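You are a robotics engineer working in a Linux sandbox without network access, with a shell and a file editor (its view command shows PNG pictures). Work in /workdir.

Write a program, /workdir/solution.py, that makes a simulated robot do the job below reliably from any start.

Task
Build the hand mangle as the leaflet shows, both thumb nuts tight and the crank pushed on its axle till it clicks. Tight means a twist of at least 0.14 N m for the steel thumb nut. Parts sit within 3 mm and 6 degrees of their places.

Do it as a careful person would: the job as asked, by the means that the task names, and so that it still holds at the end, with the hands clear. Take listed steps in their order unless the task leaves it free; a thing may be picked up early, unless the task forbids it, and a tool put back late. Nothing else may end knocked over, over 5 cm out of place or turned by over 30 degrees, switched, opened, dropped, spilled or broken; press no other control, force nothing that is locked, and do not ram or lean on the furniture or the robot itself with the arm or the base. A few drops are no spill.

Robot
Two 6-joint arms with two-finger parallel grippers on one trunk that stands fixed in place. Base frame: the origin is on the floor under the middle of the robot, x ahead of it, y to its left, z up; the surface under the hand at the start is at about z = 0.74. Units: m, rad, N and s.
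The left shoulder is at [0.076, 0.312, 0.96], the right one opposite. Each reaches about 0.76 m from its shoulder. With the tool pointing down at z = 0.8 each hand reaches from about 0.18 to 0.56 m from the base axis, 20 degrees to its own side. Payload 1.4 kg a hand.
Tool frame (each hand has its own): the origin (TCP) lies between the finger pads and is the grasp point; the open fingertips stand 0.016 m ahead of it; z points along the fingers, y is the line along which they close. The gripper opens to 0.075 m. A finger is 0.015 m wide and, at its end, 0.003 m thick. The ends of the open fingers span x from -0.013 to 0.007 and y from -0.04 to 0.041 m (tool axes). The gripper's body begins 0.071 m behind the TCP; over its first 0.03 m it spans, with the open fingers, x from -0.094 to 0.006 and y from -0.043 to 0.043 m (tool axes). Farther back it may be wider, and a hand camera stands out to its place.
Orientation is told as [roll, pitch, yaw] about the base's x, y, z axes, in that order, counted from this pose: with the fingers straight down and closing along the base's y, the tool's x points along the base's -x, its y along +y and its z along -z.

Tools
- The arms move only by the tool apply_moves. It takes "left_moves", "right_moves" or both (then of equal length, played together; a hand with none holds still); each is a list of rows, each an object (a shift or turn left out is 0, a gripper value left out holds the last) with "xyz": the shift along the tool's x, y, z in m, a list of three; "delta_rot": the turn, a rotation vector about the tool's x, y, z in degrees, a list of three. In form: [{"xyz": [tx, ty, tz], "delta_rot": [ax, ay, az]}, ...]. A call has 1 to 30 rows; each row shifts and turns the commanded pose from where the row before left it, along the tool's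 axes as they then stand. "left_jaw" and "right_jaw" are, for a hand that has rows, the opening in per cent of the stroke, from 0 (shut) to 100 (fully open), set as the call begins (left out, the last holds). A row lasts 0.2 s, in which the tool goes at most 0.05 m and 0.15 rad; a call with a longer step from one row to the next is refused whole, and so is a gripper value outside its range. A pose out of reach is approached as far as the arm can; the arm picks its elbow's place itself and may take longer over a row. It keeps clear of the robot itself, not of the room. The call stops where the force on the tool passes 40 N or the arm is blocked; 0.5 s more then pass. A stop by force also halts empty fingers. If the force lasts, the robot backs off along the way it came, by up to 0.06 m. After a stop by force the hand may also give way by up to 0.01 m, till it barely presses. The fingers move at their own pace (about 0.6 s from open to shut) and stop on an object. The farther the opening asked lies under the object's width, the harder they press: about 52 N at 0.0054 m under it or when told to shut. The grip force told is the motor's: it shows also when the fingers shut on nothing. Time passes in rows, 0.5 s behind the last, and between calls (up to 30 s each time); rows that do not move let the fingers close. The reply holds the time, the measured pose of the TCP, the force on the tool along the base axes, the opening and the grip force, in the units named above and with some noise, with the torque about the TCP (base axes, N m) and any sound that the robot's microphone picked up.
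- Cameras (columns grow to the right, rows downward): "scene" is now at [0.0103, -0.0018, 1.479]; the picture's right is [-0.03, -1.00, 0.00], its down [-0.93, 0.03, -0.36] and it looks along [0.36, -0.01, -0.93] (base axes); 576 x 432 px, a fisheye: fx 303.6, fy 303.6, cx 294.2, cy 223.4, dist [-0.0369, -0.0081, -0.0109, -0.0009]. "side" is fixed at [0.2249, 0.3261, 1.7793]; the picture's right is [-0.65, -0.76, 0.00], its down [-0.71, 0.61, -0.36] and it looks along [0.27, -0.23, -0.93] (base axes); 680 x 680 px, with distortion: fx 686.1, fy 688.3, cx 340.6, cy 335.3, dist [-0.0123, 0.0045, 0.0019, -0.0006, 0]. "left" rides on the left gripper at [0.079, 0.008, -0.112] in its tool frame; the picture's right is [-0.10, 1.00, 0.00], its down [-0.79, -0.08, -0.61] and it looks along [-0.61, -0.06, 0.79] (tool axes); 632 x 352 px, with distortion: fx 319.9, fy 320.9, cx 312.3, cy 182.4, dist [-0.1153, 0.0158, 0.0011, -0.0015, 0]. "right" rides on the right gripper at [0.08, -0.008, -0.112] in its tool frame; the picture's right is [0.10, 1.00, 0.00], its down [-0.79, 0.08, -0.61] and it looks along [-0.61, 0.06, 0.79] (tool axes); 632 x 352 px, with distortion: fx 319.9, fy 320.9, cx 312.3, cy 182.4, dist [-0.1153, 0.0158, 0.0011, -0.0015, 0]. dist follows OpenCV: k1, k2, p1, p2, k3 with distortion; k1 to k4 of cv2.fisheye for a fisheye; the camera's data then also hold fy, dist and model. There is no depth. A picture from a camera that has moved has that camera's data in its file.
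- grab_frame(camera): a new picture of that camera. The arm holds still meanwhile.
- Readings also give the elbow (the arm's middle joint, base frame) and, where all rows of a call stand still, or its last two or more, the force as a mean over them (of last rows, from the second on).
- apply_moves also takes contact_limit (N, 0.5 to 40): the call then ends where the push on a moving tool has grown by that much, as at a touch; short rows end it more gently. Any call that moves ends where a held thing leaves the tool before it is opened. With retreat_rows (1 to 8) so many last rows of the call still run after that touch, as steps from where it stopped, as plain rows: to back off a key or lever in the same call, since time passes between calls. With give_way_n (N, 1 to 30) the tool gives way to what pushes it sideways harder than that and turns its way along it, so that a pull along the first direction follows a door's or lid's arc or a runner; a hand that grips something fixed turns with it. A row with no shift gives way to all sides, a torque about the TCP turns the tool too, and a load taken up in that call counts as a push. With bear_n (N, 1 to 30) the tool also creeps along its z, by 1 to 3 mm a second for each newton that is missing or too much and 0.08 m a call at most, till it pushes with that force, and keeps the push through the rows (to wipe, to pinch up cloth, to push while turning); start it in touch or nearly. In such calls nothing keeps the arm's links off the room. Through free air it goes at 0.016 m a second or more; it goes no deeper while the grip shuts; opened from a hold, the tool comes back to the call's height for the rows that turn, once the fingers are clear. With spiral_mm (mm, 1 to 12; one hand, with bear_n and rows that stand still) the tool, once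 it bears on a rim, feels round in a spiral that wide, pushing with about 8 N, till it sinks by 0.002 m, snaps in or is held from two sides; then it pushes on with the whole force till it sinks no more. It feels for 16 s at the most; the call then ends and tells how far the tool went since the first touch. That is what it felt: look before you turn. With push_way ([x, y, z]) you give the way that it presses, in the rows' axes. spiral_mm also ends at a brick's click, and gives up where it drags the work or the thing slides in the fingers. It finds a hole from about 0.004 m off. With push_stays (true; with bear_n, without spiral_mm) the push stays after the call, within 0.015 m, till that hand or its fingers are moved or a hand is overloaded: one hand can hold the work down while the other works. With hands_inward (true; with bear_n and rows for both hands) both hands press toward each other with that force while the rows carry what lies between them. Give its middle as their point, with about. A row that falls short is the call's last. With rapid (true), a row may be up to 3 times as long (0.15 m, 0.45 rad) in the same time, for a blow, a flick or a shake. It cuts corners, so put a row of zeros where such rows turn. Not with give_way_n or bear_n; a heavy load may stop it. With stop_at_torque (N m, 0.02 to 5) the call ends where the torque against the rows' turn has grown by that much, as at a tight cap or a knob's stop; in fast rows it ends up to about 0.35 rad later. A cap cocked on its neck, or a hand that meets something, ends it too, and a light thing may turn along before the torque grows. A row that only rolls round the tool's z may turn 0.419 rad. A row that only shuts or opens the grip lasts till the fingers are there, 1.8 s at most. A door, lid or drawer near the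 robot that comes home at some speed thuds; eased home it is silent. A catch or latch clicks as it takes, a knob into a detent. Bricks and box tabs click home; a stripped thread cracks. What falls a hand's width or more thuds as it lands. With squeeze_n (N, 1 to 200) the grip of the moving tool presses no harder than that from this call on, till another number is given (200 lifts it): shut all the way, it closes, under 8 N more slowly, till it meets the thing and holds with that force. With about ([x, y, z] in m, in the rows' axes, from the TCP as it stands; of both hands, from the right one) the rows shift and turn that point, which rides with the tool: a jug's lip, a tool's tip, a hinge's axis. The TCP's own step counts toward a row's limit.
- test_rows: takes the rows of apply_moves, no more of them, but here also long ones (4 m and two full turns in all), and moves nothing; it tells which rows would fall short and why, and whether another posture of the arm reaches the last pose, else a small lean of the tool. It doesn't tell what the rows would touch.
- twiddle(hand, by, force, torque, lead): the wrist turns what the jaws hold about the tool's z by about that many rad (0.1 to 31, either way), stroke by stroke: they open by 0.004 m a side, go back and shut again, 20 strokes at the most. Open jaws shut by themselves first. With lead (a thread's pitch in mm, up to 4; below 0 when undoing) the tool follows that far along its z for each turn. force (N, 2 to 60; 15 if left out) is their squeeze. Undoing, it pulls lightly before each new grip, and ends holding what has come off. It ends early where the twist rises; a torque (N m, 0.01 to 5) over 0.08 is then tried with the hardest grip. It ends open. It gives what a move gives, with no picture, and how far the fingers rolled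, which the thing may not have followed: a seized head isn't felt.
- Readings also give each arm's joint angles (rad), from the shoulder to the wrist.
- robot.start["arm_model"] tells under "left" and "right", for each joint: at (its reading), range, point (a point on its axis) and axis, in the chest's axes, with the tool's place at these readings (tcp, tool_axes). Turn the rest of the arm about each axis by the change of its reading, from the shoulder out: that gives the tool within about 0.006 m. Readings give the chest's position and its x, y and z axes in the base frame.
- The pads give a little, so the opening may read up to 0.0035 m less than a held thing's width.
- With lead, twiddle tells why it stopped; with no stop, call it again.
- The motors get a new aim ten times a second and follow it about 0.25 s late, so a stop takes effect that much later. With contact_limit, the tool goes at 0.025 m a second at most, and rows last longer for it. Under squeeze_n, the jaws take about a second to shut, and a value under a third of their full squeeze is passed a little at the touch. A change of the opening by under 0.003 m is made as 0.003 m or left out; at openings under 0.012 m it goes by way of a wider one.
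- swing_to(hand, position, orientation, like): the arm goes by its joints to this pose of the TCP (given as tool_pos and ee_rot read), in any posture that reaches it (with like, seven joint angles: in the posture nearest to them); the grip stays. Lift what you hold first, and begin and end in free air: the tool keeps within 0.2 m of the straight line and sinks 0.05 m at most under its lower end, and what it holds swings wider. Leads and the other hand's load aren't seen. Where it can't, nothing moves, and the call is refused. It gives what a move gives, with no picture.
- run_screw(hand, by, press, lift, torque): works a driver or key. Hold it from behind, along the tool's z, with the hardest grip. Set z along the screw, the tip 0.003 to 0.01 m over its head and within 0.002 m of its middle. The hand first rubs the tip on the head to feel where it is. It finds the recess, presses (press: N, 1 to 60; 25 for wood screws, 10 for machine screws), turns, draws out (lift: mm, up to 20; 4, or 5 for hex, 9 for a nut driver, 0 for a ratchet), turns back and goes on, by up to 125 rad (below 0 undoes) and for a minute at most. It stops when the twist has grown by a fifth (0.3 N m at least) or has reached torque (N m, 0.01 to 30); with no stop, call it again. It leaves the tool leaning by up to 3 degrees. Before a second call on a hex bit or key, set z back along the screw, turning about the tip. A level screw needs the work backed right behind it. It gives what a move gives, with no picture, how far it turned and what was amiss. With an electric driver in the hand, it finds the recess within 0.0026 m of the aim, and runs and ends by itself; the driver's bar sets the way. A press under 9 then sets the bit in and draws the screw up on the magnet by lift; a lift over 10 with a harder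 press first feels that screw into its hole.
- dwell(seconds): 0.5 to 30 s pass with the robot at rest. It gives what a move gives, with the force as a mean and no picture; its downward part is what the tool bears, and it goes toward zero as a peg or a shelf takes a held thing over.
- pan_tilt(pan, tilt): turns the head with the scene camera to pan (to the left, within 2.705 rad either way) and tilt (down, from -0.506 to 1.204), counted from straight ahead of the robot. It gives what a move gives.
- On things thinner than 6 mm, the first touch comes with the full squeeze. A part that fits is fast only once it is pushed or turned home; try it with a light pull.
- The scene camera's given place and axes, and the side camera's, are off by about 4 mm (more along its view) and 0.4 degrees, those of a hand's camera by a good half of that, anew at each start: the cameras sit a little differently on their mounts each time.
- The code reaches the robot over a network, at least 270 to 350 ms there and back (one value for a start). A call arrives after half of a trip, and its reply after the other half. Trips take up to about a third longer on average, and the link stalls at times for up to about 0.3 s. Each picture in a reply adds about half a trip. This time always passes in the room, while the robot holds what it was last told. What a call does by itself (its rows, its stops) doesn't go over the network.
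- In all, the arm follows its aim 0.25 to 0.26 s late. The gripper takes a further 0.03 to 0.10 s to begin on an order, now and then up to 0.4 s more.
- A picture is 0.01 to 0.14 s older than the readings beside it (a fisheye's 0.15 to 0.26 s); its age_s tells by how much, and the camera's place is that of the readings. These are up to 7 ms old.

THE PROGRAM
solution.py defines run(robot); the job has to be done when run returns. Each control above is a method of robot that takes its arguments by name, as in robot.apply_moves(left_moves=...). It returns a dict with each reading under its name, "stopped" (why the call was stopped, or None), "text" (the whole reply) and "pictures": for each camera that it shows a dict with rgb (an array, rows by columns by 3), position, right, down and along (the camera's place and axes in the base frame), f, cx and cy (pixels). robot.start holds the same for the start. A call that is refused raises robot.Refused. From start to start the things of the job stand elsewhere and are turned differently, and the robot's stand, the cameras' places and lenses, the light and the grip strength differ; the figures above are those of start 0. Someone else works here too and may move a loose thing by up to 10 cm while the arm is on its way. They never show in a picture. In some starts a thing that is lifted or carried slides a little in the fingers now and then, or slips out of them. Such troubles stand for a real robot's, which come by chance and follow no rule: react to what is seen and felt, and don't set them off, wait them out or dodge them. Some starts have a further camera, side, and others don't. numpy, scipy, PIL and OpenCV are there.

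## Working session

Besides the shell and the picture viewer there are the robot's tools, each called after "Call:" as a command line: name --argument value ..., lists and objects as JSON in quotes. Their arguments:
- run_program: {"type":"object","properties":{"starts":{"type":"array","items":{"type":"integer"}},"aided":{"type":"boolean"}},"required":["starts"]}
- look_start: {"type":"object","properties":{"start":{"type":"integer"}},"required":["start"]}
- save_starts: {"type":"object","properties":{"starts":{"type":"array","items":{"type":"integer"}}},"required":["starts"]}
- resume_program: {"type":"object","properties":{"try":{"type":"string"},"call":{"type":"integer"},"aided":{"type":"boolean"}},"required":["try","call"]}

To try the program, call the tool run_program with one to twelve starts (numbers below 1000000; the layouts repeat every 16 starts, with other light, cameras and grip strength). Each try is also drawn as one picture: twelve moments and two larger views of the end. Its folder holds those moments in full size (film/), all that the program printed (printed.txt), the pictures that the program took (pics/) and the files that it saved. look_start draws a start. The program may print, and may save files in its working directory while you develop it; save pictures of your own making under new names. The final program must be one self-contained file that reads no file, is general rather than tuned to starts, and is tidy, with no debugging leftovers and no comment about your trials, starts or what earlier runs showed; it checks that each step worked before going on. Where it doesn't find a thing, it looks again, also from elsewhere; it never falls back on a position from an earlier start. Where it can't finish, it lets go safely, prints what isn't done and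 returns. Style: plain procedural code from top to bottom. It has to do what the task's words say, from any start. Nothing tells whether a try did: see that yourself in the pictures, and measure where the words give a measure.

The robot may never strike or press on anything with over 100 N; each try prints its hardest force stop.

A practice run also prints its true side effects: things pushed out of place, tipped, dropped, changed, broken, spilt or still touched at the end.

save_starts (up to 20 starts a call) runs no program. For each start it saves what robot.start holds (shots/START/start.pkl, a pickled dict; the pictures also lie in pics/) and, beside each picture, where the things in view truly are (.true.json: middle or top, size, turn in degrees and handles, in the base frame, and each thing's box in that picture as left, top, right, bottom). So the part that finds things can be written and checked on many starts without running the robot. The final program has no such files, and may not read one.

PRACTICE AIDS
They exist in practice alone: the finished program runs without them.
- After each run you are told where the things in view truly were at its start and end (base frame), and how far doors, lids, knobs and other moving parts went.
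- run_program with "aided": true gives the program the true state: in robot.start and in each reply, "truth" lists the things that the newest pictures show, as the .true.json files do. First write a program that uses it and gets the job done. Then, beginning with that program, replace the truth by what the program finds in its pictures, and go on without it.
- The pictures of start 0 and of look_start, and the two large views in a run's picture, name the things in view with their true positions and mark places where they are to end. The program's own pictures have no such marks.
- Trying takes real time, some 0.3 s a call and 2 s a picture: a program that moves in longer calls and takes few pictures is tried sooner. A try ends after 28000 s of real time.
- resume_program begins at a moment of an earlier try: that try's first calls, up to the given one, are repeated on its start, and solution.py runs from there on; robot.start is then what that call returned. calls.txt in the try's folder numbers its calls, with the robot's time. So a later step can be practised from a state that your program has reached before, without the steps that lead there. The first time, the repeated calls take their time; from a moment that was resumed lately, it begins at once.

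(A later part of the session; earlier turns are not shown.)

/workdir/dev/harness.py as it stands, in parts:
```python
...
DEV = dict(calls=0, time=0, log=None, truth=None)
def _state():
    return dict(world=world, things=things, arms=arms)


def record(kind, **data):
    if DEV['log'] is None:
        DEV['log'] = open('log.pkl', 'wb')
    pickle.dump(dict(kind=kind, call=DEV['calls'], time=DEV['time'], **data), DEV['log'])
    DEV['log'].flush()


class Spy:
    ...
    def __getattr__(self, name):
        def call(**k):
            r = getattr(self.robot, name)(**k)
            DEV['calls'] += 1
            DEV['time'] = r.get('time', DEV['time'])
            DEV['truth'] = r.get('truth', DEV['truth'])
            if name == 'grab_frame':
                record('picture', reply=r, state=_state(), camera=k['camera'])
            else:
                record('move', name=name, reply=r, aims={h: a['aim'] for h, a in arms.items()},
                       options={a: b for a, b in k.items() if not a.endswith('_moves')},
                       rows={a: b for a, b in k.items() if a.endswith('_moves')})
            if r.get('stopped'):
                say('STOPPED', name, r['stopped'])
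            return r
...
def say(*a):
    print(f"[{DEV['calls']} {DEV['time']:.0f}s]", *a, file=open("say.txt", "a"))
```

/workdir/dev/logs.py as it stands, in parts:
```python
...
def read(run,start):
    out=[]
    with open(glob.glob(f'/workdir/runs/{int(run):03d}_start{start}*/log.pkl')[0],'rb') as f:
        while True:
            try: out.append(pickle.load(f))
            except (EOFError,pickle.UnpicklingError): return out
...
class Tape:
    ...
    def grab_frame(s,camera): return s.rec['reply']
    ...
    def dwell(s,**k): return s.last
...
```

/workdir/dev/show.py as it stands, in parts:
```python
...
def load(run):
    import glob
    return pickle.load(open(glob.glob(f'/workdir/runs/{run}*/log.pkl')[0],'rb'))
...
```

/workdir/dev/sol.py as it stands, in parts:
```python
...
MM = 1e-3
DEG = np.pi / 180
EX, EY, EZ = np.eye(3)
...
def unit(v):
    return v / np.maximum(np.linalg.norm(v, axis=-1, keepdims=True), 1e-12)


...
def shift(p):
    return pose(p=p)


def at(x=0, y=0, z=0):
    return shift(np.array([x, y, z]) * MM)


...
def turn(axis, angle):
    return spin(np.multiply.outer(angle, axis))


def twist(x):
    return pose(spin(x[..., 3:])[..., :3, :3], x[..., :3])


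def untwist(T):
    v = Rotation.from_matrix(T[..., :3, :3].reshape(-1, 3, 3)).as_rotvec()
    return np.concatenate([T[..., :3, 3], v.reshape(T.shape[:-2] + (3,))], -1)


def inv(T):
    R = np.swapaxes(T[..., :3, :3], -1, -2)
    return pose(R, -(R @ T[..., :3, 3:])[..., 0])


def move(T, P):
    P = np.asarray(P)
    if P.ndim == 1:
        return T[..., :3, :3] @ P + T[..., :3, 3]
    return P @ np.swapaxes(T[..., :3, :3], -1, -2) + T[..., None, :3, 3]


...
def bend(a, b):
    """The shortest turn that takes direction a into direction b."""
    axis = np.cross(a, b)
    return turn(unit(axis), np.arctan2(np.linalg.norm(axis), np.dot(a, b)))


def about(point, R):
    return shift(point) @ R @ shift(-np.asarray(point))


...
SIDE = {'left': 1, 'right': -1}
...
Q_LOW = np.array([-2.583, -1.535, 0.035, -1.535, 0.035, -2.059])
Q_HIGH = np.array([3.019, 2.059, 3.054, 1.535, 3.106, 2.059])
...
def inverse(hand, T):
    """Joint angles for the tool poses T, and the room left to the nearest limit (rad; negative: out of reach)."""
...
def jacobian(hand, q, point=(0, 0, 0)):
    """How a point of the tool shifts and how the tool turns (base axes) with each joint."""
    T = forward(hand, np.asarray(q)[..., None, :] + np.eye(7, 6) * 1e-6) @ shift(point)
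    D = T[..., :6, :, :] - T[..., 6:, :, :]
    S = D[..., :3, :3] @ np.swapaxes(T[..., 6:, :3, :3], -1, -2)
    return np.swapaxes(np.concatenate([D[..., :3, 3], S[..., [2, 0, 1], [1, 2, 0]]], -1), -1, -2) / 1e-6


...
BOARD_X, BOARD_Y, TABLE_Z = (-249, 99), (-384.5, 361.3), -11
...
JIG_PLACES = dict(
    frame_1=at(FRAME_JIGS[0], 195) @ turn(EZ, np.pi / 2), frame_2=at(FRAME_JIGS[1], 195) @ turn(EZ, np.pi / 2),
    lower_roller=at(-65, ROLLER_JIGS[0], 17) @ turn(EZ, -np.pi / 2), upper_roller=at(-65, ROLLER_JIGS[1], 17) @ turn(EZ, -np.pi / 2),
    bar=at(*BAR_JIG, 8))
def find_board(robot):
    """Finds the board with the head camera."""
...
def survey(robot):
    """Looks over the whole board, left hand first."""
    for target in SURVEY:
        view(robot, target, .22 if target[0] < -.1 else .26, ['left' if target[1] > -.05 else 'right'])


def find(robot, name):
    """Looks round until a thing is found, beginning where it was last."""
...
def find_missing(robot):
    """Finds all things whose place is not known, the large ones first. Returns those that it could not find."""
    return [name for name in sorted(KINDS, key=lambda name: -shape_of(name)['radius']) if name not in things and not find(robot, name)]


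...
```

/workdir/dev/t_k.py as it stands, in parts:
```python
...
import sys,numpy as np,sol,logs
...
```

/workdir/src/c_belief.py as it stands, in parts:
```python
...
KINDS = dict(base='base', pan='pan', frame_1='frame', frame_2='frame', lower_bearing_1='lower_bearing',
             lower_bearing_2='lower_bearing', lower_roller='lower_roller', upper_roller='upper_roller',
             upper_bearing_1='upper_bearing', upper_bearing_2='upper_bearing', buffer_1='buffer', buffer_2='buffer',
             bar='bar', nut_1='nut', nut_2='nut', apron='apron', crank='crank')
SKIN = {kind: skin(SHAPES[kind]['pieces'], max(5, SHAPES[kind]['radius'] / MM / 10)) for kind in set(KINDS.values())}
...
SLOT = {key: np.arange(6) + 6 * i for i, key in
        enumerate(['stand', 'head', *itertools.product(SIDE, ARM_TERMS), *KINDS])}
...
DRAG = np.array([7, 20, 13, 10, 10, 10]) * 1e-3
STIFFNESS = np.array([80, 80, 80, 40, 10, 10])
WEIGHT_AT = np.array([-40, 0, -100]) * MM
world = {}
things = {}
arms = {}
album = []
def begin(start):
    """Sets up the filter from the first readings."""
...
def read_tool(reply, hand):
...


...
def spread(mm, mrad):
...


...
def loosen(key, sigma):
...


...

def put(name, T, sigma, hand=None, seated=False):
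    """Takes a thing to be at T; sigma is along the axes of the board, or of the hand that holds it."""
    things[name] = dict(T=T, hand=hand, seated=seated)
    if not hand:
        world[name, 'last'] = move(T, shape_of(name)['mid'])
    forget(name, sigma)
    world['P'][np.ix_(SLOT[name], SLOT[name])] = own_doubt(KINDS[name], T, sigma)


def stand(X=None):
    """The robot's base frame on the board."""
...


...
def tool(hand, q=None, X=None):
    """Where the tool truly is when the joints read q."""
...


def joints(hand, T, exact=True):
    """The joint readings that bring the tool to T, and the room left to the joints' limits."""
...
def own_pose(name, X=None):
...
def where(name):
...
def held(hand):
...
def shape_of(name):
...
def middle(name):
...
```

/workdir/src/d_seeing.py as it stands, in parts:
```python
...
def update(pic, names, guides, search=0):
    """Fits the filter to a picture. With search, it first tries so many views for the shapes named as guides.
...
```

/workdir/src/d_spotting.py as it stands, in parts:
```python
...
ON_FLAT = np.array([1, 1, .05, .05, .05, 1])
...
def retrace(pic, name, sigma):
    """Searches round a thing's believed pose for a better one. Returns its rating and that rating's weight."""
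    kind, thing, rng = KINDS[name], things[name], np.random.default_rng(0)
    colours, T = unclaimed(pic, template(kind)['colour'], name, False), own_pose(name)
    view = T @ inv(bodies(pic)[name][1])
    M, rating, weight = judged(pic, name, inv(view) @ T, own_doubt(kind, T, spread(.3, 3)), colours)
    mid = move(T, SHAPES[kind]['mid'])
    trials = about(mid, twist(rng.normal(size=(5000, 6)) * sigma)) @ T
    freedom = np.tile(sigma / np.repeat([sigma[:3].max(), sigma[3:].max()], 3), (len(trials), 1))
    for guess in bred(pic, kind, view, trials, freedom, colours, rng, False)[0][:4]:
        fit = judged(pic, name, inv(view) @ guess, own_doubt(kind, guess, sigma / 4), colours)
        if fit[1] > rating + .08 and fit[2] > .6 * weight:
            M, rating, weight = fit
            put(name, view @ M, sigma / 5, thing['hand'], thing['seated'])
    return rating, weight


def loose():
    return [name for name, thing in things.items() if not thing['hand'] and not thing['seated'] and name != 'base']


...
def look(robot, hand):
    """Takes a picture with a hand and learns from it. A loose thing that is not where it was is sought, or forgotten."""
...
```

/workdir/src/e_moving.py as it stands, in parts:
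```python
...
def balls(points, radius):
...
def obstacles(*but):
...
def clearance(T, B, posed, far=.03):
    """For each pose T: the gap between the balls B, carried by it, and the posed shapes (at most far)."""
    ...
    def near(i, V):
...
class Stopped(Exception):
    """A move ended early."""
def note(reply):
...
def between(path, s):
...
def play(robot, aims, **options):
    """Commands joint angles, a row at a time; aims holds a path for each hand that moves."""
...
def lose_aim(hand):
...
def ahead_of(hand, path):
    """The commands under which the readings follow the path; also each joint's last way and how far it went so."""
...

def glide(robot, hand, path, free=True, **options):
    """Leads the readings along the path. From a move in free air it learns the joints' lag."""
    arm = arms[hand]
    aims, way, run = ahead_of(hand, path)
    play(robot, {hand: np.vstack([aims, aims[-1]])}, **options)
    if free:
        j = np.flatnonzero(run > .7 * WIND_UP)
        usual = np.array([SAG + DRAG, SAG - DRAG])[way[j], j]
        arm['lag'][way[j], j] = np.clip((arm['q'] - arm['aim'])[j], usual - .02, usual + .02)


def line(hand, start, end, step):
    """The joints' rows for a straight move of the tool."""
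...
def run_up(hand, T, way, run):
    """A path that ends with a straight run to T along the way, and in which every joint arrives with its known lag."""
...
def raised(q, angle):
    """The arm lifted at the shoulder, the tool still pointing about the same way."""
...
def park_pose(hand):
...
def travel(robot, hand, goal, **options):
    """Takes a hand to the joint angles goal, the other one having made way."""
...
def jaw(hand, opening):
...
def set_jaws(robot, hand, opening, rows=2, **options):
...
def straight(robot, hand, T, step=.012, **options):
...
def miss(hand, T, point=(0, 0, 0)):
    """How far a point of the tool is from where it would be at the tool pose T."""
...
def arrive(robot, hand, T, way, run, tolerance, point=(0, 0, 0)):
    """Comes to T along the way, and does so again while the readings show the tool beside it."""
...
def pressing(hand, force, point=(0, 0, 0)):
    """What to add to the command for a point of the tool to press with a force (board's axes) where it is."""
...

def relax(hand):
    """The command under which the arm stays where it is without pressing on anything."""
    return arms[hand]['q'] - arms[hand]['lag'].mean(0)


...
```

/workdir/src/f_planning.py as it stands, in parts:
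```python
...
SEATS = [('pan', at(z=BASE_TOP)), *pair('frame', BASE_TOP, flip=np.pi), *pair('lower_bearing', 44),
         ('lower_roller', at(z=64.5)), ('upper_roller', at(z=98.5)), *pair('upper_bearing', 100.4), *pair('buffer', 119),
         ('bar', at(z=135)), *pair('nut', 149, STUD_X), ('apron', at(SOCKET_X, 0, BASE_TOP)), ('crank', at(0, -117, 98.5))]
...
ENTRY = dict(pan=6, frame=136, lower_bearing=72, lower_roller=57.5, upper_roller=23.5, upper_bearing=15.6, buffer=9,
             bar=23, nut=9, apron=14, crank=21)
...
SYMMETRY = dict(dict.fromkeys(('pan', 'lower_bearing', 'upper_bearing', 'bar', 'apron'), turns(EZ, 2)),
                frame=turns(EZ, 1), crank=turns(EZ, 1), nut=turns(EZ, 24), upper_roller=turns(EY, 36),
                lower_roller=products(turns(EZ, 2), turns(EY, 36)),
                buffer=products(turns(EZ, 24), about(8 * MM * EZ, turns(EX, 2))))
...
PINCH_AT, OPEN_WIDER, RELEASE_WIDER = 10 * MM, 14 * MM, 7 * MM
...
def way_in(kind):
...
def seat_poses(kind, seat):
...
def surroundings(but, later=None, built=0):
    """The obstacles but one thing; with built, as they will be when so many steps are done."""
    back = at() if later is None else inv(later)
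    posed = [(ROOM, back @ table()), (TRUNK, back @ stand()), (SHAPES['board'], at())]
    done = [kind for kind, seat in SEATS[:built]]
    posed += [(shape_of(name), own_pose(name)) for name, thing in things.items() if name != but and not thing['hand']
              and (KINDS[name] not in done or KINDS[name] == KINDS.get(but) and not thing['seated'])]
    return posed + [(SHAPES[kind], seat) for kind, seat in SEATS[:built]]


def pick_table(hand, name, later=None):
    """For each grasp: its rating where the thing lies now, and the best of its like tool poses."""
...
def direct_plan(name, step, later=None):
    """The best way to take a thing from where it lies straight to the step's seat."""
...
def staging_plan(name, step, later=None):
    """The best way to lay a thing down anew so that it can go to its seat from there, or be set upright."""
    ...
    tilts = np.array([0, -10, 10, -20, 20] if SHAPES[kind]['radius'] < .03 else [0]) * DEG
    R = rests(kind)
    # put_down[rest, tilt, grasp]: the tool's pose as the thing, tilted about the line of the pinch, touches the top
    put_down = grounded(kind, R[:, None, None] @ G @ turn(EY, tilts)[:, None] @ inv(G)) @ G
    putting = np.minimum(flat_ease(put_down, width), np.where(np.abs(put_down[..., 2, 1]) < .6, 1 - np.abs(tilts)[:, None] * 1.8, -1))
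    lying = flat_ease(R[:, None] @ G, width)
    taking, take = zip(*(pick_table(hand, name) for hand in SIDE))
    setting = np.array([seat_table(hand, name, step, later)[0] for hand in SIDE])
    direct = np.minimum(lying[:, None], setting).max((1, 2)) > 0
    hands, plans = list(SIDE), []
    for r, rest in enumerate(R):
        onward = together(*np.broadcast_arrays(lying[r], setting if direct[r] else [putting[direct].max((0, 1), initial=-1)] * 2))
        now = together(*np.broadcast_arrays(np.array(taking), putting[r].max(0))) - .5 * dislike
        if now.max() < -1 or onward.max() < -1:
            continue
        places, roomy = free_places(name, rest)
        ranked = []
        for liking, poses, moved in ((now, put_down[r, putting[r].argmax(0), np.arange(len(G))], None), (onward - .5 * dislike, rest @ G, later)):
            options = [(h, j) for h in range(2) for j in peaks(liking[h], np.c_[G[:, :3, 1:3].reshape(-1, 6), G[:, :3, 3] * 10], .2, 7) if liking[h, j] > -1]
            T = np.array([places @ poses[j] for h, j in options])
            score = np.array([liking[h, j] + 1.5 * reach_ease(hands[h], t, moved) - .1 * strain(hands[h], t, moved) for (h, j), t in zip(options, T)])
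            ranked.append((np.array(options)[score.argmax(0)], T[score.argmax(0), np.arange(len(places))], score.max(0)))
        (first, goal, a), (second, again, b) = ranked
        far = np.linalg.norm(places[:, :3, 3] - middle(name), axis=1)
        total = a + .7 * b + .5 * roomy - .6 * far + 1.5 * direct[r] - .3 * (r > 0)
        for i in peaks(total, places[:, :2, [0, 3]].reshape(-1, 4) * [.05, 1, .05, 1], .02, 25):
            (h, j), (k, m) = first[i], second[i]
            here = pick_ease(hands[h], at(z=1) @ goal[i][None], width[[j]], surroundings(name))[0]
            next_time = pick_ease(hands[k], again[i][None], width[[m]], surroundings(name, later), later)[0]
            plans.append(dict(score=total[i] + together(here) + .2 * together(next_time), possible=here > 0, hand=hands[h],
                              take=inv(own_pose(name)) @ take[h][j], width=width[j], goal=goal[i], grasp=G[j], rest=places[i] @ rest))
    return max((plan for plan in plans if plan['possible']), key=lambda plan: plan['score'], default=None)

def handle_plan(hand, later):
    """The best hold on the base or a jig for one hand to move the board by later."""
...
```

```bash
cd /workdir/dev; cat > t_l.py <<'EOF'
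import logs,sol,numpy as np
np.set_printoptions(precision=2,suppress=True,linewidth=200)
rows={j:[] for j in range(6)}
for s,a,hs in ((0,221,'lr'),(7,59,'lr'),(12,155,'l'),(15,146,'l')):
  L=logs.read(8,s)
  for r in L:
    if r['kind']=='move' and r['call']>=a:
      R=r['reply']
      for h in ('left','right'):
        if h[0] not in hs: continue
        q=sol.inverse(h,sol.read_tool(R,h))[0];J=sol.jacobian(h,q)
        W=np.r_[R[h+'_contact_force'],R[h+'_torque']];tau=J.T@W;lag=q-r['aims'][h]
        if s==0: print(r['call'],h[0],'lag',(lag*1e3).round(0),'tau',tau,'W',W)
        for j in range(6): rows[j].append((lag[j],tau[j],s*2+(h=='left')))
for j in range(6):
    A=np.array(rows[j]);g=np.unique(A[:,2]);X=np.c_[A[:,0],(A[:,2:]==g)*1.]
    c=np.linalg.lstsq(X,A[:,1],rcond=None)[0];print(j,'K',c[0].round(1),'res',np.std(X@c-A[:,1]).round(3),'lagspread',(A[:,0].std()*1e3).round(1),c[1:])
EOF
python3 t_l.py
```

```text
221 l lag [ -6. -21.  11.  -4.  -3.  -1.] tau [-0.4  -0.49  0.75  0.51  0.05 -0.01] W [-4.4   1.8   2.   -0.07 -0.1  -0.02]
221 r lag [  1. -28.  20.   5.  -1.  -5.] tau [ 0.04  0.08  1.37  0.71 -0.15  0.01] W [-5.2  -2.9   0.9   0.2  -0.17  0.09]
222 l lag [ -6. -73. -21. -35.  -7.  -2.] tau [-0.32 -5.65 -2.51 -0.61  0.01  0.02] W [-4.3   1.6  12.2   0.04  0.27  0.  ]
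222 r lag [  2. -79. -17. -26.  -4.  -3.] tau [-0.31 -4.06 -1.39 -0.21 -0.04  0.  ] W [-4.2  -3.    9.2  -0.1   0.3   0.06]
223 l lag [-6.  8. 23. 15.  0.  1.] tau [-0.57  1.84  2.05  0.91  0.08 -0.03] W [-3.6   2.   -2.8  -0.15 -0.25 -0.06]
223 r lag [-1. -2. 31. 32. -0. -4.] tau [ 0.37  1.36  1.59  0.83 -0.19  0.05] W [-2.8  -0.9  -1.7   0.07  0.06  0.06]
224 l lag [ 29. -20.  -1.  -3. -90.  24.] tau [ 2.71 -0.42  0.15  0.07 -0.95  0.27] W [-3.   -4.1   1.   -0.2  -0.15 -0.08]
224 r lag [ 31. -31.  -2.   9. -81.  18.] tau [ 2.28 -0.65  0.11  0.13 -0.83  0.18] W [-3.8   2.2   1.7   0.14  0.03  0.14]
225 l lag [-44. -17.  11.   8.  88. -23.] tau [-3.46  0.07  1.3   0.73  0.91 -0.24] W [-4.1   7.4   1.   -0.14 -0.21 -0.05]
225 r lag [-33. -22.  24.  28.  79. -24.] tau [-3.48 -0.78  1.25  0.78  0.85 -0.21] W [-4.   -9.2   3.    0.2  -0.11  0.05]
226 l lag [-12. -25. -12. -14.  12.  -4.] tau [-1.09 -2.04 -0.96 -0.44  0.24 -0.07] W [-1.5   2.4   3.8  -0.12 -0.26 -0.03]
226 r lag [-11. -32.  -4.   3.  28. -10.] tau [-0.8  -2.22 -0.73 -0.21  0.18 -0.02] W [-2.3  -2.8   4.7   0.06 -0.06 -0.02]
227 l lag [ -1. -10.  18.  24. -16.   5.] tau [ 0.22  0.43  1.52  0.77 -0.2   0.08] W [-5.6   1.    0.2  -0.21 -0.28 -0.05]
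227 r lag [  9. -21.  26.  33. -30.   5.] tau [ 0.81 -1.13  0.67  0.58 -0.42  0.15] W [-5.9  -1.7   3.6   0.14  0.12  0.08]
228 l lag [-11. -25. -14. -13.  12.  -5.] tau [-0.82 -1.41 -0.58 -0.29  0.19  0.  ] W [-1.5   1.8   2.6  -0.13 -0.26  0.03]
228 r lag [-11. -31.  -5.   3.  27. -10.] tau [-1.35 -1.77 -0.67 -0.27  0.33 -0.05] W [-1.   -3.2   3.5   0.12 -0.11 -0.01]
229 l lag [-16. -30. -24. -29.  22.  -7.] tau [-0.77 -2.25 -1.04 -0.41  0.17 -0.09] W [-1.7   1.9   4.4  -0.05 -0.17 -0.05]
229 r lag [-21. -36. -14. -11.  51. -16.] tau [-1.55 -2.69 -0.85 -0.35  0.43 -0.06] W [-2.7  -4.4   5.4   0.15 -0.27 -0.08]
230 l lag [-21. -37. -35. -42.  33. -12.] tau [-1.22 -2.71 -1.5  -0.69  0.27 -0.07] W [-1.    2.5   4.9  -0.13 -0.26 -0.02]
230 r lag [-31. -40. -24. -22.  76. -21.] tau [-2.28 -3.41 -1.6  -0.73  0.67 -0.16] W [-1.1  -5.    6.4   0.11 -0.31 -0.07]
231 l lag [-25. -44. -41. -65.  47. -15.] tau [-1.37 -4.98 -2.84 -0.97  0.35 -0.08] W [-0.9   2.7   9.9   0.03  0.17  0.01]
231 r lag [-39. -43. -35. -37. 102. -26.] tau [-3.19 -4.31 -2.31 -0.81  0.94 -0.27] W [ 0.7  -5.9   8.6  -0.16  0.09 -0.03]
0 K 79.3 res 0.26 lagspread 18.2 [-0.11  0.22 -0.14  0.03 -0.16  1.36]
1 K 90.9 res 0.775 lagspread 20.4 [ 1.25  0.82  0.32  0.83  0.55 -1.5 ]
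2 K 61.1 res 0.387 lagspread 22.1 [-0.23  0.13  0.62 -0.36 -0.3   0.81]
3 K 21.0 res 0.208 lagspread 27.3 [ 0.01  0.26 -0.06  0.11  0.31  0.01]
4 K 9.9 res 0.076 lagspread 45.8 [-0.06  0.01  0.03 -0.05  0.06 -0.07]
5 K 10.0 res 0.036 lagspread 12.0 [ 0.05  0.01  0.07 -0.02  0.02  0.1 ]
```

```bash
cd /workdir/dev; cat > t_l.py <<'EOF'
import logs,sol,numpy as np
np.set_printoptions(precision=2,suppress=True,linewidth=200)
seqs=[]
for s,a,hs in ((0,221,'lr'),(7,59,'lr'),(12,155,'l'),(15,146,'l')):
  L=logs.read(8,s)
  for h in ('left','right'):
    if h[0] not in hs: continue
    S=[]
    for r in L:
      if r['kind']=='move' and r['call']>=a:
        R=r['reply'];q=sol.inverse(h,sol.read_tool(R,h))[0];J=sol.jacobian(h,q)
        W=np.r_[R[h+'_contact_force'],R[h+'_torque']];S.append((q-r['aims'][h],J.T@W,q))
    seqs.append(np.array(S))
for j in range(6):
    best=[]
    for f in np.arange(0,30,1)*1e-3:
        X=[];Y=[];G=[]
        for k,S in enumerate(seqs):
            z=S[0,0,j]
            for t in range(len(S)):
                z=np.clip(z,S[t,0,j]-f,S[t,0,j]+f)
                if t>0: X.append(z);Y.append(S[t,1,j]);G.append(k)
        A=np.c_[X,np.eye(len(seqs))[G]];c=np.linalg.lstsq(A,Y,rcond=None)[0];best.append((np.std(A@c-Y).round(3),f*1e3,c[0].round(1)))
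    print(j,min(best),best[0],best[10],best[20])
S=seqs[0];print((S[:,2]-S[0,2])*1e3)
EOF
python3 t_l.py
```

```text
0 (np.float64(0.249), np.float64(1.0), np.float64(82.3)) (np.float64(0.263), np.float64(0.0), np.float64(79.2)) (np.float64(0.569), np.float64(10.0), np.float64(106.5)) (np.float64(0.915), np.float64(20.0), np.float64(128.9))
1 (np.float64(0.769), np.float64(0.0), np.float64(89.6)) (np.float64(0.769), np.float64(0.0), np.float64(89.6)) (np.float64(1.037), np.float64(10.0), np.float64(104.3)) (np.float64(1.456), np.float64(20.0), np.float64(108.1))
2 (np.float64(0.401), np.float64(0.0), np.float64(60.8)) (np.float64(0.401), np.float64(0.0), np.float64(60.8)) (np.float64(0.556), np.float64(10.0), np.float64(86.7)) (np.float64(0.906), np.float64(20.0), np.float64(119.9))
3 (np.float64(0.194), np.float64(0.0), np.float64(20.6)) (np.float64(0.194), np.float64(0.0), np.float64(20.6)) (np.float64(0.3), np.float64(10.0), np.float64(24.5)) (np.float64(0.411), np.float64(20.0), np.float64(30.2))
4 (np.float64(0.072), np.float64(2.0), np.float64(10.2)) (np.float64(0.074), np.float64(0.0), np.float64(9.9)) (np.float64(0.09), np.float64(10.0), np.float64(11.3)) (np.float64(0.144), np.float64(20.0), np.float64(12.6))
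5 (np.float64(0.037), np.float64(0.0), np.float64(10.0)) (np.float64(0.037), np.float64(0.0), np.float64(10.0)) (np.float64(0.071), np.float64(10.0), np.float64(15.2)) (np.float64(0.095), np.float64(20.0), np.float64(45.5))
[[ 0.    0.    0.    0.    0.    0.  ]
 [-0.2   1.6   2.98 -1.53 -0.53 -1.59]
 [ 0.7   1.35 -5.87  4.47  0.97  1.84]
 [-6.01  3.38 -7.56  6.93  9.34 -0.77]
 [ 3.34  1.34 -5.25  6.01 -7.04  3.58]
 [ 1.15  3.15 -7.02  8.88 -1.57  2.01]
 [-1.09  3.06 -9.57  8.43  2.45  1.25]
 [ 1.12  3.36 -8.87 10.54 -1.05  0.62]
 [ 0.91  3.04 -6.82  8.84 -3.75  1.84]
 [ 1.49  2.39 -5.55 10.27 -4.73  0.82]
 [ 2.45  1.05  1.47  1.53 -3.1   1.56]]
```

```bash
cd /workdir && python3 - <<'EOF'
import re
def sub(path, old, new):
    s=open(path).read(); assert s.count(old)==1,(path,old,s.count(old)); open(path,'w').write(s.replace(old,new))
sub('src/c_belief.py',"STIFFNESS = np.array([80, 80, 80, 40, 10, 10])","STIFFNESS = np.array([80, 85, 70, 21, 10, 10])")
sub('src/c_belief.py',"""def put(name, T, sigma, hand=None, seated=False):
    \"\"\"Takes a thing to be at T; sigma is along the axes of the board, or of the hand that holds it.\"\"\"
    things[name] = dict(T=T, hand=hand, seated=seated)""","""def put(name, T, sigma, hand=None, seat=None):
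    \"\"\"Takes a thing to be at T; sigma is along the axes of the board, or of the hand that holds it.
    A thing that is built in also has its seat.\"\"\"
    things[name] = dict(T=T, hand=hand, seat=seat)""")
sub('src/d_spotting.py',"thing['hand'], thing['seated'])","thing['hand'], thing['seat'])")
sub('src/d_spotting.py',"if not thing['hand'] and not thing['seated'] and name != 'base']","if not thing['hand'] and thing['seat'] is None and name != 'base']")
sub('src/f_planning.py',"and (KINDS[name] not in done or KINDS[name] == KINDS.get(but) and not thing['seated'])]","and (thing['seat'] is not None or KINDS[name] not in done or KINDS[name] == KINDS.get(but))]")
sub('src/f_planning.py',"    direct = np.minimum(lying[:, None], setting).max((1, 2)) > 0\n","")
sub('src/f_planning.py',"setting if direct[r] else [putting[direct].max((0, 1), initial=-1)] * 2))","[putting[0].max(0)] * 2 if r else setting))")
sub('src/f_planning.py',"total = a + .7 * b + .5 * roomy - .6 * far + 1.5 * direct[r] - .3 * (r > 0)","total = a + .7 * b + .5 * roomy - .6 * far - 1.8 * (r > 0)")
sub('src/e_moving.py',"""def glide(robot, hand, path, free=True, **options):
    \"\"\"Leads the readings along the path. From a move in free air it learns the joints' lag.\"\"\"
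    arm = arms[hand]
    aims, way, run = ahead_of(hand, path)
    play(robot, {hand: np.vstack([aims, aims[-1]])}, **options)
    if free:
""","""def glide(robot, hand, path, free=True, **options):
    \"\"\"Leads the readings along the path. From a move in free air it learns the joints' lag.\"\"\"
    arm = arms[hand]
    if (np.minimum(path - Q_LOW, Q_HIGH - path) < -.04).any():
        raise Stopped('out of reach')
    aims, way, run = ahead_of(hand, path)
    play(robot, {hand: np.vstack([aims, aims[-1]])}, **options)
    if free:
        if np.abs(arm['q'] - path[-1]).max() > .08:
            lose_aim(hand)
            raise Stopped('off course')
""")
sub('src/e_moving.py',"""def relax(hand):""","""def pushing(hand, T, force, point=(0, 0, 0), step=.005):
    \"\"\"The commands for a straight move to T at whose end a point of the tool presses with a force.\"\"\"
    aims = ahead_of(hand, line(hand, tool(hand), T, step))[0]
    aims = aims[np.minimum(np.arange(max(len(aims), 4) + 1), len(aims) - 1)] + pressing(hand, force, point)
    return aims + np.outer([.75, .5, .25] + [0] * (len(aims) - 3), arms[hand]['aim'] - aims[0])


def relax(hand):""")
EOF
cat > src/h_handling.py <<'EOF'
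# ---------------------------------------------------------------- taking hold and letting go

SQUEEZE = dict(buffer=15)
AXIS = dict(nut=EZ, buffer=EZ, lower_roller=EY, upper_roller=EY)


def come_to(robot, hand, name, plan):
    """Brings the open fingers round a thing. Tells whether the thing was there as planned."""
    planned, opening = own_pose(name), min(plan['width'] + OPEN_WIDER, .075)
    travel(robot, hand, joints(hand, planned @ plan['take'] @ at(z=-50))[0], **jaw(hand, opening))
    T = planned @ plan['take'] @ at(z=-28)
    glide(robot, hand, run_up(hand, T, T[:3, 2], .012))
    look(robot, hand)
    if name not in things:
        return False
    if np.linalg.norm(move(own_pose(name), shape_of(name)['V']) - move(planned, shape_of(name)['V']), axis=1).max() > .006:
        return False
    T = own_pose(name) @ plan['take']
    arrive(robot, hand, T, T[:3, 2], .02, .0015, PINCH_AT * EZ)
    return True


def pick(robot, name, plan):
    """Grips a thing and lifts it. Tells whether it is held."""
    hand, arm = plan['hand'], arms[plan['hand']]
    if not come_to(robot, hand, name, plan):
        return False
    lying = own_pose(name) @ plan['take'] @ inv(plan['grasp'])
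    set_jaws(robot, hand, 0, 6, squeeze_n=SQUEEZE.get(KINDS[name], 200))
    album.clear()
    if not -.003 - .004 * (KINDS[name] in SQUEEZE) < arm['opening'] - plan['width'] < .002 or arm['opening'] < .0008:
        let_go(robot, hand, plan['width'] + OPEN_WIDER)
        del things[name]
        return False
    # the pads centre the thing and square it up; along them it stays where it was
    off = untwist(inv(tool(hand)) @ lying @ plan['grasp']) * [1, 0, 1, 0, 1, 0]
    put(name, twist(off) @ inv(plan['grasp']), np.array([1, .6, 1, 15, 30, 15]) * 1e-3, hand)
    arm.update(grip=arm['opening'], origin=dict(plan, goal=tool(hand), rest=lying))
    straight(robot, hand, at(z=35) @ tool(hand), .008)
    return True


def let_go(robot, hand, opening):
    """Opens the fingers without a jerk and draws back along them."""
    play(robot, {hand: between([arms[hand]['aim'], relax(hand)], [.5, 1])})
    set_jaws(robot, hand, opening)
    name = held(hand)
    if name:
        put(name, where(name), spread(2, 30))
    straight(robot, hand, tool(hand) @ at(z=-35), .007)
    album.clear()


def check_grip(robot, hand, name):
    """Looks at a held thing, which may have slid in the fingers."""
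    if arms[hand]['opening'] < .6 * arms[hand]['grip']:
        raise Stopped('slipped out')
    loosen(name, spread(.3, 5))
    pic = look(robot, hand)
    if pic['matches'].get(name, (0, 0))[0] < .5:
        retrace(pic, name, np.array([4, .7, 4, 30, 150, 30]) * 1e-3)
        look(robot, hand)


def carrying(name, poses, near, axis=None):
    """The tool pose, as like the one given as can be, that brings a held thing to one of the poses.
    The thing may be turned about its axis."""
    options = poses @ inv(own_pose(name))
    best = (options[:, :3, :3] * near[:3, :3]).sum((1, 2)).argmax()
    if axis is None:
        return options[best]
    angle = untwist(near @ inv(options[best]))[3:] @ poses[best, :3, :3] @ axis
    return poses[best] @ turn(axis, angle) @ inv(own_pose(name))


def lay_down(robot, name, plan):
    """Sets a held thing down at its planned place."""
    hand, kind = plan['hand'], KINDS[name]
    poses = plan['goal'] @ inv(plan['grasp']) @ SYMMETRY[kind]
    travel(robot, hand, joints(hand, at(z=35) @ carrying(name, poses, plan['goal'], AXIS.get(kind)))[0])
    check_grip(robot, hand, name)
    glide(robot, hand, run_up(hand, at(z=-1) @ carrying(name, poses, plan['goal'], AXIS.get(kind)), -EZ, .02), False)
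    let_go(robot, hand, plan['width'] + OPEN_WIDER)
    put(name, plan['rest'], spread(2, 60) * ON_FLAT)
    look(robot, hand)


def restage(robot, name, step, later=None):
    """Lays a thing down anew, better for the step. Tells whether there was a way to."""
    plan = staging_plan(name, step, later)
    if plan and pick(robot, name, plan):
        lay_down(robot, name, plan)
    return plan is not None


def free_hands(robot):
    """After a stop: draws the hands back, and puts what one still holds where it was taken from."""
    note(robot.dwell(seconds=.6))
    album.clear()
    for hand, arm in arms.items():
        name = held(hand)
        if name and arm['opening'] < .6 * arm['grip']:
            world[name, 'last'] = middle(name) * [1, 1, 0]
            del things[name]
        elif name:
            withdraw(robot, hand, name)
            lay_down(robot, name, arm['origin'])
        elif arm['adrift'] or arm['busy']:
            let_go(robot, hand, arm['opening'] + RELEASE_WIDER)
        arm['busy'] = False


def withdraw(robot, hand, name):
    """Takes a held thing straight out of the guides that it may be in."""
    back = -way_in(KINDS[name]) if middle(name)[2] > .04 else EZ
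    lifts = np.arange(.01, .16, .01)
    gaps = clearance(shift(np.outer(lifts, back)) @ where(name), balls(SKIN[KINDS[name]], 0), obstacles())
    straight(robot, hand, shift(back * lifts[np.argmax(gaps > .008)]) @ tool(hand), .008)


# ---------------------------------------------------------------- moving the board

def drag_board(robot, goal, tolerance):
    """Moves the board with both hands until the robot stands at goal on it. Tells whether it got there."""
    for hand, plan in [(hand, handle_plan(hand, stand() @ inv(goal))) for hand in SIDE]:
        come_to(robot, hand, 'base', plan)
        arms[hand]['busy'] = True
        set_jaws(robot, hand, 0, 4, squeeze_n=200)
        if not -.003 < arms[hand]['opening'] - plan['width'] < .002:
            raise Stopped('no hold on the board')
    forces, reach = dict.fromkeys(SIDE, 7.), .004
    for _ in range(24):
        if board_error(goal) < 2.5 * tolerance:
            look(robot, 'right')
        if board_error(goal) < tolerance:
            break
        share = min(1, reach / board_error(goal))
        step = twist(untwist(stand() @ inv(goal)) * share * [1, 1, 0, 0, 0, 1])
        before = np.array([move(tool(hand), PINCH_AT * EZ) for hand in SIDE])
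        ways = dict(zip(SIDE, unit(move(step, before) - before)))
        paths = {hand: pushing(hand, step @ tool(hand), forces[hand] * ways[hand], PINCH_AT * EZ, .004) for hand in SIDE}
        count = max(len(path) for path in paths.values())
        reply = play(robot, {hand: between(path, np.linspace(0, len(path) - 1, count)) for hand, path in paths.items()})
        after = np.array([move(tool(hand), PINCH_AT * EZ) for hand in SIDE])
        moved = shift((after - before).mean(0) * [1, 1, 0]) @ about(before.mean(0), bend(*unit(np.diff([before, after], axis=1)[:, 0] * [1, 1, 0])))
        world['stand'] = inv(moved) @ stand()
        world['X'][SLOT['stand']] = 0
        loosen('stand', np.array([1.5, 1.5, 0, 0, 0, 6]) * 1e-3)
        forces = {hand: np.clip(-ways[hand] @ stand()[:3, :3] @ reply[hand + '_contact_force'], 4, 25) for hand in SIDE}
        reach = np.clip(2 * np.linalg.norm((after - before).mean(0)), .004, .025)
    play(robot, {hand: between([arms[hand]['aim'], relax(hand)], [.3, .6, 1]) for hand in SIDE})
    for hand, arm in arms.items():
        let_go(robot, hand, arm['opening'] + OPEN_WIDER)
    for hand, arm in arms.items():
        arm['busy'] = False
        look(robot, hand)
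    return board_error(goal) < 2 * tolerance


def board_error(goal):
    """How far the mangle's base is from where it would be with the robot standing at goal."""
    ends = np.array([[0, .13, 0], [0, -.13, 0]])
    return np.linalg.norm((move(stand() @ inv(goal), ends) - ends)[:, :2], axis=1).max()


EOF
cat > src/i_building.py <<'EOF'
# ---------------------------------------------------------------- putting a part in its seat

GUIDE = dict(lower_bearing='frame', lower_roller='lower_bearing', upper_roller='frame', upper_bearing='frame',
             buffer='upper_bearing', crank='upper_roller')
NUDGES = np.array([(0, 0), (0, 0), (1, 0), (-1, 0), (0, 1), (0, -1), (1.4, 1.4), (-1.4, -1.4), (1.4, -1.4), (-1.4, 1.4)]) * 1.1 * MM


def built_in():
    return [name for name, thing in things.items() if thing['seat'] is not None]


def seat_of(step):
    """The step's seat, shifted as the parts that guide it are."""
    kind, seat = SEATS[step]
    shifts = []
    for name in built_in():
        nominal = things[name]['seat']
        if KINDS[name] == GUIDE.get(kind) and nominal[1, 3] * seat[1, 3] > -1e-6:
            V = move(nominal, shape_of(name)['V'])
            point = np.clip(seat[:3, 3], V.min(0), V.max(0))
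            shifts.append(move(own_pose(name) @ inv(nominal), point) - point)
    return shift(np.mean(shifts or [np.zeros(3)], axis=0) * [1, 1, kind == 'crank']) @ seat


def seating(name, step, plan, gap=0):
    """The tool pose at which the held part is so far before its seat."""
    kind = KINDS[name]
    T = carrying(name, seat_poses(kind, seat_of(step)), plan['goal'], EY if kind == 'crank' else AXIS.get(kind))
    return shift(-way_in(kind) * gap) @ T


def leading_points(name, T):
    """The points of a held part, in the tool, that lead when the tool is at T."""
    kind = KINDS[name]
    V = move(own_pose(name), shape_of(name)['V'])
    ahead = move(T, V) @ way_in(kind)
    return V[ahead > ahead.max() - .008]


def gap_left(name, step, plan):
    T = seating(name, step, plan)
    return -miss(plan['hand'], T, leading_points(name, T)).mean(0) @ way_in(KINDS[name])


def line_up(robot, name, step, plan, nudge):
    """Brings the held part just before its guides, again and again until the picture shows it in line."""
    hand, way = plan['hand'], way_in(KINDS[name])
    for count in range(5):
        T = shift(nudge) @ seating(name, step, plan, ENTRY[KINDS[name]] * MM + .005)
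        glide(robot, hand, run_up(hand, T, way, .012))
        check_grip(robot, hand, name)
        T = shift(nudge) @ seating(name, step, plan)
        if np.linalg.norm(np.cross(miss(hand, T, leading_points(name, T)), way), axis=1).max() < (.6 + .15 * count) * MM:
            break


def sink(robot, name, step, plan, end):
    """Moves the held part into its guides, pressing where it sticks. Tells whether it came within end of the seat."""
    hand, way = plan['hand'], way_in(KINDS[name])
    entry, force = ENTRY[KINDS[name]] * MM, 0
    for _ in range(20):
        gap = gap_left(name, step, plan)
        if gap < end + .0012:
            return True
        advance = 0 if force else min(gap - end, .03 if gap < entry - .003 else gap - entry + .005)
        point = leading_points(name, tool(hand)).mean(0)
        play(robot, {hand: pushing(hand, shift(way * max(advance, .001)) @ tool(hand), force * way, point)})
        progress = gap - gap_left(name, step, plan)
        force = 0 if progress > max(advance - .002, .5 * advance, .002 * (force > 0)) else force + 4
        if force > (8 if gap > entry - .003 else 12):
            break
    check_grip(robot, hand, name)
    return gap_left(name, step, plan) < end + .0012


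def insert(robot, name, step, plan, end):
    """Brings a held part within end of its seat, trying a little to each side where it does not go in."""
    hand, kind = plan['hand'], KINDS[name]
    way, entry = way_in(kind), ENTRY[kind] * MM
    travel(robot, hand, joints(hand, seating(name, step, plan, entry + .026))[0])
    check_grip(robot, hand, name)
    for a, b in NUDGES:
        line_up(robot, name, step, plan, a * EX + b * np.cross(EX, way))
        if sink(robot, name, step, plan, end):
            return True
        straight(robot, hand, shift(way * (gap_left(name, step, plan) - entry - .012)) @ tool(hand), .008)
    return False


def displacement(name):
    """How far a built-in part is from its seat, at most."""
    V = shape_of(name)['V']
    axis = EY if KINDS[name] == 'crank' else AXIS.get(KINDS[name])
    V = V if axis is None else np.outer(V @ axis, axis)
    return np.linalg.norm(move(own_pose(name), V) - move(things[name]['seat'], V), axis=1).max()


def release(robot, name, step, plan):
    """Lets a part go in its guides and looks whether it sits."""
    hand, kind = plan['hand'], KINDS[name]
    T = seating(name, step, plan) @ own_pose(name)
    let_go(robot, hand, plan['width'] + RELEASE_WIDER)
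    put(name, T, spread(1, 15), seat=SEATS[step][1] @ inv(seat_of(step)) @ T)
    pic = look(robot, hand)
    if pic['matches'].get(name, (0, 0))[0] < .5:
        retrace(pic, name, np.array([2, 2, 2 + plan['drop'] / MM / 2, 60, 60, 60]) * 1e-3)
        look(robot, hand)
    if displacement(name) > .003:
        things[name]['seat'] = None
    return things[name]['seat'] is not None


def next_part(robot, step):
    """The part for a step, if it can be found: of two, the one that lies more to the seat's side."""
    kind, seat = SEATS[step]
    names = [name for name in KINDS if KINDS[name] == kind and name not in built_in()]
    found = [name for name in names if name in things or find(robot, name)]
    return max(found, key=lambda name: middle(name) @ [-.2, np.sign(seat[1, 3]), 0], default=None)


def try_step(robot, step):
    """One attempt at a step of the leaflet. Tells whether it is done."""
    name = next_part(robot, step)
    if name is None:
        return False
    plan = direct_plan(name, step)
    if plan['score'] < .45 and restage(robot, name, step) or plan['score'] < -1 or not pick(robot, name, plan):
        return False
    kind = KINDS[name]
    if not insert(robot, name, step, plan, (ENTRY[kind] - 1) * MM if kind == 'nut' else plan['drop']):
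        raise Stopped('does not go in')
    if kind == 'nut':
        return screw_on(robot, name, step, plan)
    return release(robot, name, step, plan)


def lies_well(name, later):
    """Whether a thing lies flat on the board, where it will ride along and can be taken afterwards."""
    T, (x, y, z) = own_pose(name), middle(name) / MM
    flat = move(T, shape_of(name)['V'])[:, 2].min() > -.002 and np.abs(T[2, :3]).max() > .99
    rolls = KINDS[name] in ('nut', 'buffer') and abs(T[2, 2]) < .9
    inside = BOARD_X[0] + 8 < x < BOARD_X[1] - 12 and BOARD_Y[0] + 8 < y < BOARD_Y[1] - 8
    return flat and inside and not rolls and max(pick_table(hand, name, later)[0].max() for hand in SIDE) > .4


def gather(robot, name, later):
    """One attempt to have a thing lie well on the board. Tells whether nothing more is to be done for it."""
    if name not in things and not find(robot, name) or name in JIG_PLACES or lies_well(name, later):
        return True
    steps = [step for step, (kind, seat) in enumerate(SEATS) if kind == KINDS[name]]
    return not restage(robot, name, steps[-int(middle(name)[1] < 0)], later)


def persist(robot, attempts, action, *arguments):
    """Repeats an action until it tells of success, freeing the hands after each stop."""
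    stopped = False
    for _ in range(attempts):
        try:
            if stopped:
                free_hands(robot)
                stopped = False
            if action(robot, *arguments):
                return True
        except (Stopped, robot.Refused):
            stopped = True
    return False


EOF
cat > dev/x_second.py <<'EOF'


def screw_on(robot, name, step, plan):
    hand = plan['hand']
    record('mark', state=_state(), what='nut', name=name, step=step, plan=plan)
    play(robot, {hand: pushing(hand, tool(hand), -3 * EZ)})
    check_grip(robot, hand, name)
    say('nut gap', gap_left(name, step, plan) * 1e3)
    for k in range(4):
        r = note(robot.twiddle(hand=hand, by=31, force=15, torque=.25, lead=1))
        say('twiddle', r['stopped'], [l for l in r['text'].split('\n') if not l.startswith(('left', 'right', 'chest', 'head', 'time'))], tool(hand)[:3, 3] * 1e3)
        lose_aim(hand)
        look(robot, hand)
        say('truth', true_of(name))
        if 'twist' in r['text'] or r['stopped']:
            break
    plan['drop'] = .004
    release(robot, name, step, plan)
    things[name]['seat'] = SEATS[step][1]
    return True


def run(robot):
    robot = Spy(robot)
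    begin(robot.start)
    play(robot, {h: between([arms[h]['q'], raised(arms[h]['q'], .1), park_pose(h)], np.r_[.5, np.linspace(1, 2, 14), 2, 2]) for h in SIDE})
    find_board(robot)
    survey(robot)
    say('missing', find_missing(robot))
    work = inv(at(440, 28, 751) @ turn(EZ, -6 * DEG))
    for name in sorted(loose(), key=lambda n: -shape_of(n)['radius']):
        persist(robot, 6, gather, name, stand() @ inv(work))
    world['home'] = stand()
    if not persist(robot, 3, drag_board, work, .006):
        return
    for step in range(len(SEATS)):
        record('mark', state=_state(), what='step', step=step)
        if not persist(robot, 5, try_step, step):
            say('GAVE UP', step)
            break
    record('end', state=_state())
EOF
cat >> dev/harness.py <<'EOF'


TRUE_NAMES = dict(pan='drip pan', frame='side frame', lower_bearing='lower bearing', upper_bearing='upper bearing', buffer='rubber buffer',
                  lower_roller='lower roller', upper_roller='upper roller', bar='pressure bar', apron='feed apron', nut='steel thumb nut', crank='mangle crank')


def true_of(name):
    """the nearest true thing of that kind, in the board's frame"""
    T = DEV['truth'] or []
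    T = T['things'] if isinstance(T, dict) else T
    board = [t for t in T if t['name'] == 'brown work board']
    if board:
        DEV['board'] = shift(board[0]['centre']) @ turn(EZ, board[0]['yaw'] * DEG)
    if 'board' not in DEV or name not in things:
        return None
    c = [(move(inv(DEV['board']), np.array(t['centre'])), t) for t in T if t['name'] == TRUE_NAMES.get(KINDS[name])]
    if not c:
        return None
    if 'offset' not in DEV:
        DEV['offset'] = BOARD_CENTRE
    p, t = min(((p + DEV['offset'], t) for p, t in c), key=lambda o: np.linalg.norm(o[0] - middle(name)))
    return f"true {p * 1e3} yaw {t['yaw']} tilt {t['tilt']} est-true {(middle(name) - p) * 1e3}"


def _watch(name, after):
    inner = globals()[name]

    def outer(*a, **k):
        try:
            r = inner(*a, **k)
        except Stopped as e:
            if not getattr(e, 'said', False):
                say('Stopped in', name, e)
                e.said = True
            raise
        try:
            after(r, *a, **k)
        except Exception as e:
            say('watch failed', name, repr(e))
        return r
    globals()[name] = outer


def _lateral(name, step, plan):
    T = seating(name, step, plan)
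    m = miss(plan['hand'], T, leading_points(name, T))
    return m.mean(0) * 1e3, round(np.linalg.norm(np.cross(m, way_in(KINDS[name])), axis=1).max() * 1e3, 1)


def _lean(T):
    return round(np.degrees(np.arccos(-T[2, 2])))


_watch('find', lambda r, robot, name: say('find', name, r, r and middle(name) * 1e3, true_of(name)))
_watch('direct_plan', lambda p, name, step, later=None: say('PLAN', step, name, p['hand'], 'score %.2f' % p['score'], 'w %.0f' % (p['width'] * 1e3), 'drop', p['drop'], 'lean', _lean(own_pose(name) @ p['take']), _lean(p['goal'])))
_watch('staging_plan', lambda p, name, step, later=None: say('STAGE', name, middle(name) * 1e3, 'up', own_pose(name)[2, :3], p and (p['hand'], round(p['score'], 1), p['rest'][:3, 3] * 1e3, p['rest'][2, :3], _lean(own_pose(name) @ p['take']), _lean(p['goal']))))
_watch('come_to', lambda r, robot, hand, name, plan: r or say(' come_to failed', name, name in things and middle(name) * 1e3))
_watch('pick', lambda r, robot, name, plan: say(' pick', r, 'o %.1f' % (arms[plan['hand']]['opening'] * 1e3)))
_watch('lay_down', lambda r, robot, name, plan: say(' laid', name in things and middle(name) * 1e3, true_of(name)))
_watch('retrace', lambda r, pic, name, sigma: say(' retrace', name, np.array(r) * 10))
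_watch('line_up', lambda r, robot, name, step, plan, nudge: say(' lined', nudge * 1e3, *_lateral(name, step, plan), true_of(name)))
_watch('sink', lambda r, robot, name, step, plan, end: say(' sink', r, *_lateral(name, step, plan)))
_watch('release', lambda r, robot, name, step, plan: say(' RELEASE', name, r, r and round(displacement(name) * 1e3, 1), true_of(name)))
_watch('drag_board', lambda r, robot, goal, tol: say('DRAG', r, board_error(goal) * 1e3, untwist(inv(stand())) * 1e3, true_of('base'), DEV.get('board', np.eye(4))[:3, 3] * 1e3))
_watch('try_step', lambda *a: None)
_watch('gather', lambda *a: None)
_watch('free_hands', lambda *a: say('freed'))
EOF
cd dev; python3 -c "
import logs,sol,numpy as np,json,glob
L=logs.read(8,7);T=[r for r in L if r['kind']=='picture'][3]['reply']['truth'];print(type(T),[t for t in (T['things'] if isinstance(T,dict) else T) if 'board' in t['name'] or 'bar' in t['name']])
for s in (0,1,2,5):
  for f in glob.glob(f'/workdir/shots/{s}/pics/*scene*.true.json'):
    print([(t['name'],t['centre'],t['yaw']) for t in json.load(open(f))['things'] if 'board' in t['name'] or 'bar' in t['name']])
"
```

```text
<class 'list'> [{'name': 'pressure bar', 'centre': [0.355, 0.01, 0.766], 'size': [0.224, 0.054, 0.014], 'yaw': -90.0, 'tilt': 0, 'foot_top_z': [0.759, 0.773]}]
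[('pressure bar', [0.405, 0.06, 0.766], -90.0)]
[('pressure bar', [0.405, -0.04, 0.766], -90.0)]
[('pressure bar', [0.405, -0.04, 0.766], -90.0)]
[('pressure bar', [0.355, 0.01, 0.766], -90.0)]
```

```bash
cd /workdir/dev; python3 -c "
import logs,sol,numpy as np,json,glob
for s in (0,7):
  L=logs.read(8,s)
  P=[r for r in L if r['kind']=='picture']
  B=[(r['call'],t) for r in P for t in r['reply']['truth'] if 'board' in t['name'] or 'base' in t['name']]
  print(len(P),len(B),B[:2],B[-1:])
  print({t['name'] for r in P for t in r['reply']['truth']})
"; grep -i "board\|base" ../runs/008_start7/printed.txt | head
```

```text
85 0 [] []
{'upper bearing', 'pressure bar', 'feed apron', 'drip pan', 'lower bearing', 'rubber buffer', 'upper roller', 'steel thumb nut', 'mangle crank', 'side frame', 'lower roller'}
18 0 [] []
{'upper bearing', 'pressure bar', 'feed apron', 'drip pan', 'lower bearing', 'rubber buffer', 'upper roller', 'steel thumb nut', 'mangle crank', 'side frame', 'lower roller'}
```

```bash
cd /workdir && python3 - <<'EOF'
def sub(path, old, new):
    s=open(path).read(); assert s.count(old)==1,(path,old,s.count(old)); open(path,'w').write(s.replace(old,new))
sub('dev/harness.py',"""    T = DEV['truth'] or []
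    T = T['things'] if isinstance(T, dict) else T
    board = [t for t in T if t['name'] == 'brown work board']
    if board:
        DEV['board'] = shift(board[0]['centre']) @ turn(EZ, board[0]['yaw'] * DEG)
""","""    T = DEV['truth'] or []
""")
sub('dev/harness.py',"""    if 'offset' not in DEV:
        DEV['offset'] = BOARD_CENTRE
    p, t = min(((p + DEV['offset'], t) for p, t in c), key=lambda o: np.linalg.norm(o[0] - middle(name)))
""","""    p, t = min(c, key=lambda o: np.linalg.norm(o[0] - middle(name)))
""")
sub('dev/harness.py',"""            DEV['truth'] = r.get('truth', DEV['truth'])
""","""            if name == 'grab_frame':
                DEV['truth'] = r.get('truth')
                for t in DEV['truth'] or []:
                    if t['name'] == 'pressure bar' and abs(t['centre'][2] - .766) < .0015 and 'bar' in things and not things['bar']['hand'] and not DEV.get('bar_moved'):
                        DEV['board'] = shift(t['centre']) @ turn(EZ, ((t['yaw'] + 180) % 180 - 90) * DEG) @ at(190, 10, -15)
            DEV['bar_moved'] = DEV.get('bar_moved') or 'bar' in things and things['bar']['hand']
""")
sub('dev/x_second.py',"""        return
    for step""","""        return
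    robot.grab_frame(camera='scene')
    say('board', untwist(DEV['board']) * 1e3)
    for step""")
EOF
./mk dev/harness.py dev/x_second.py
```

```text
2146 solution.py
```

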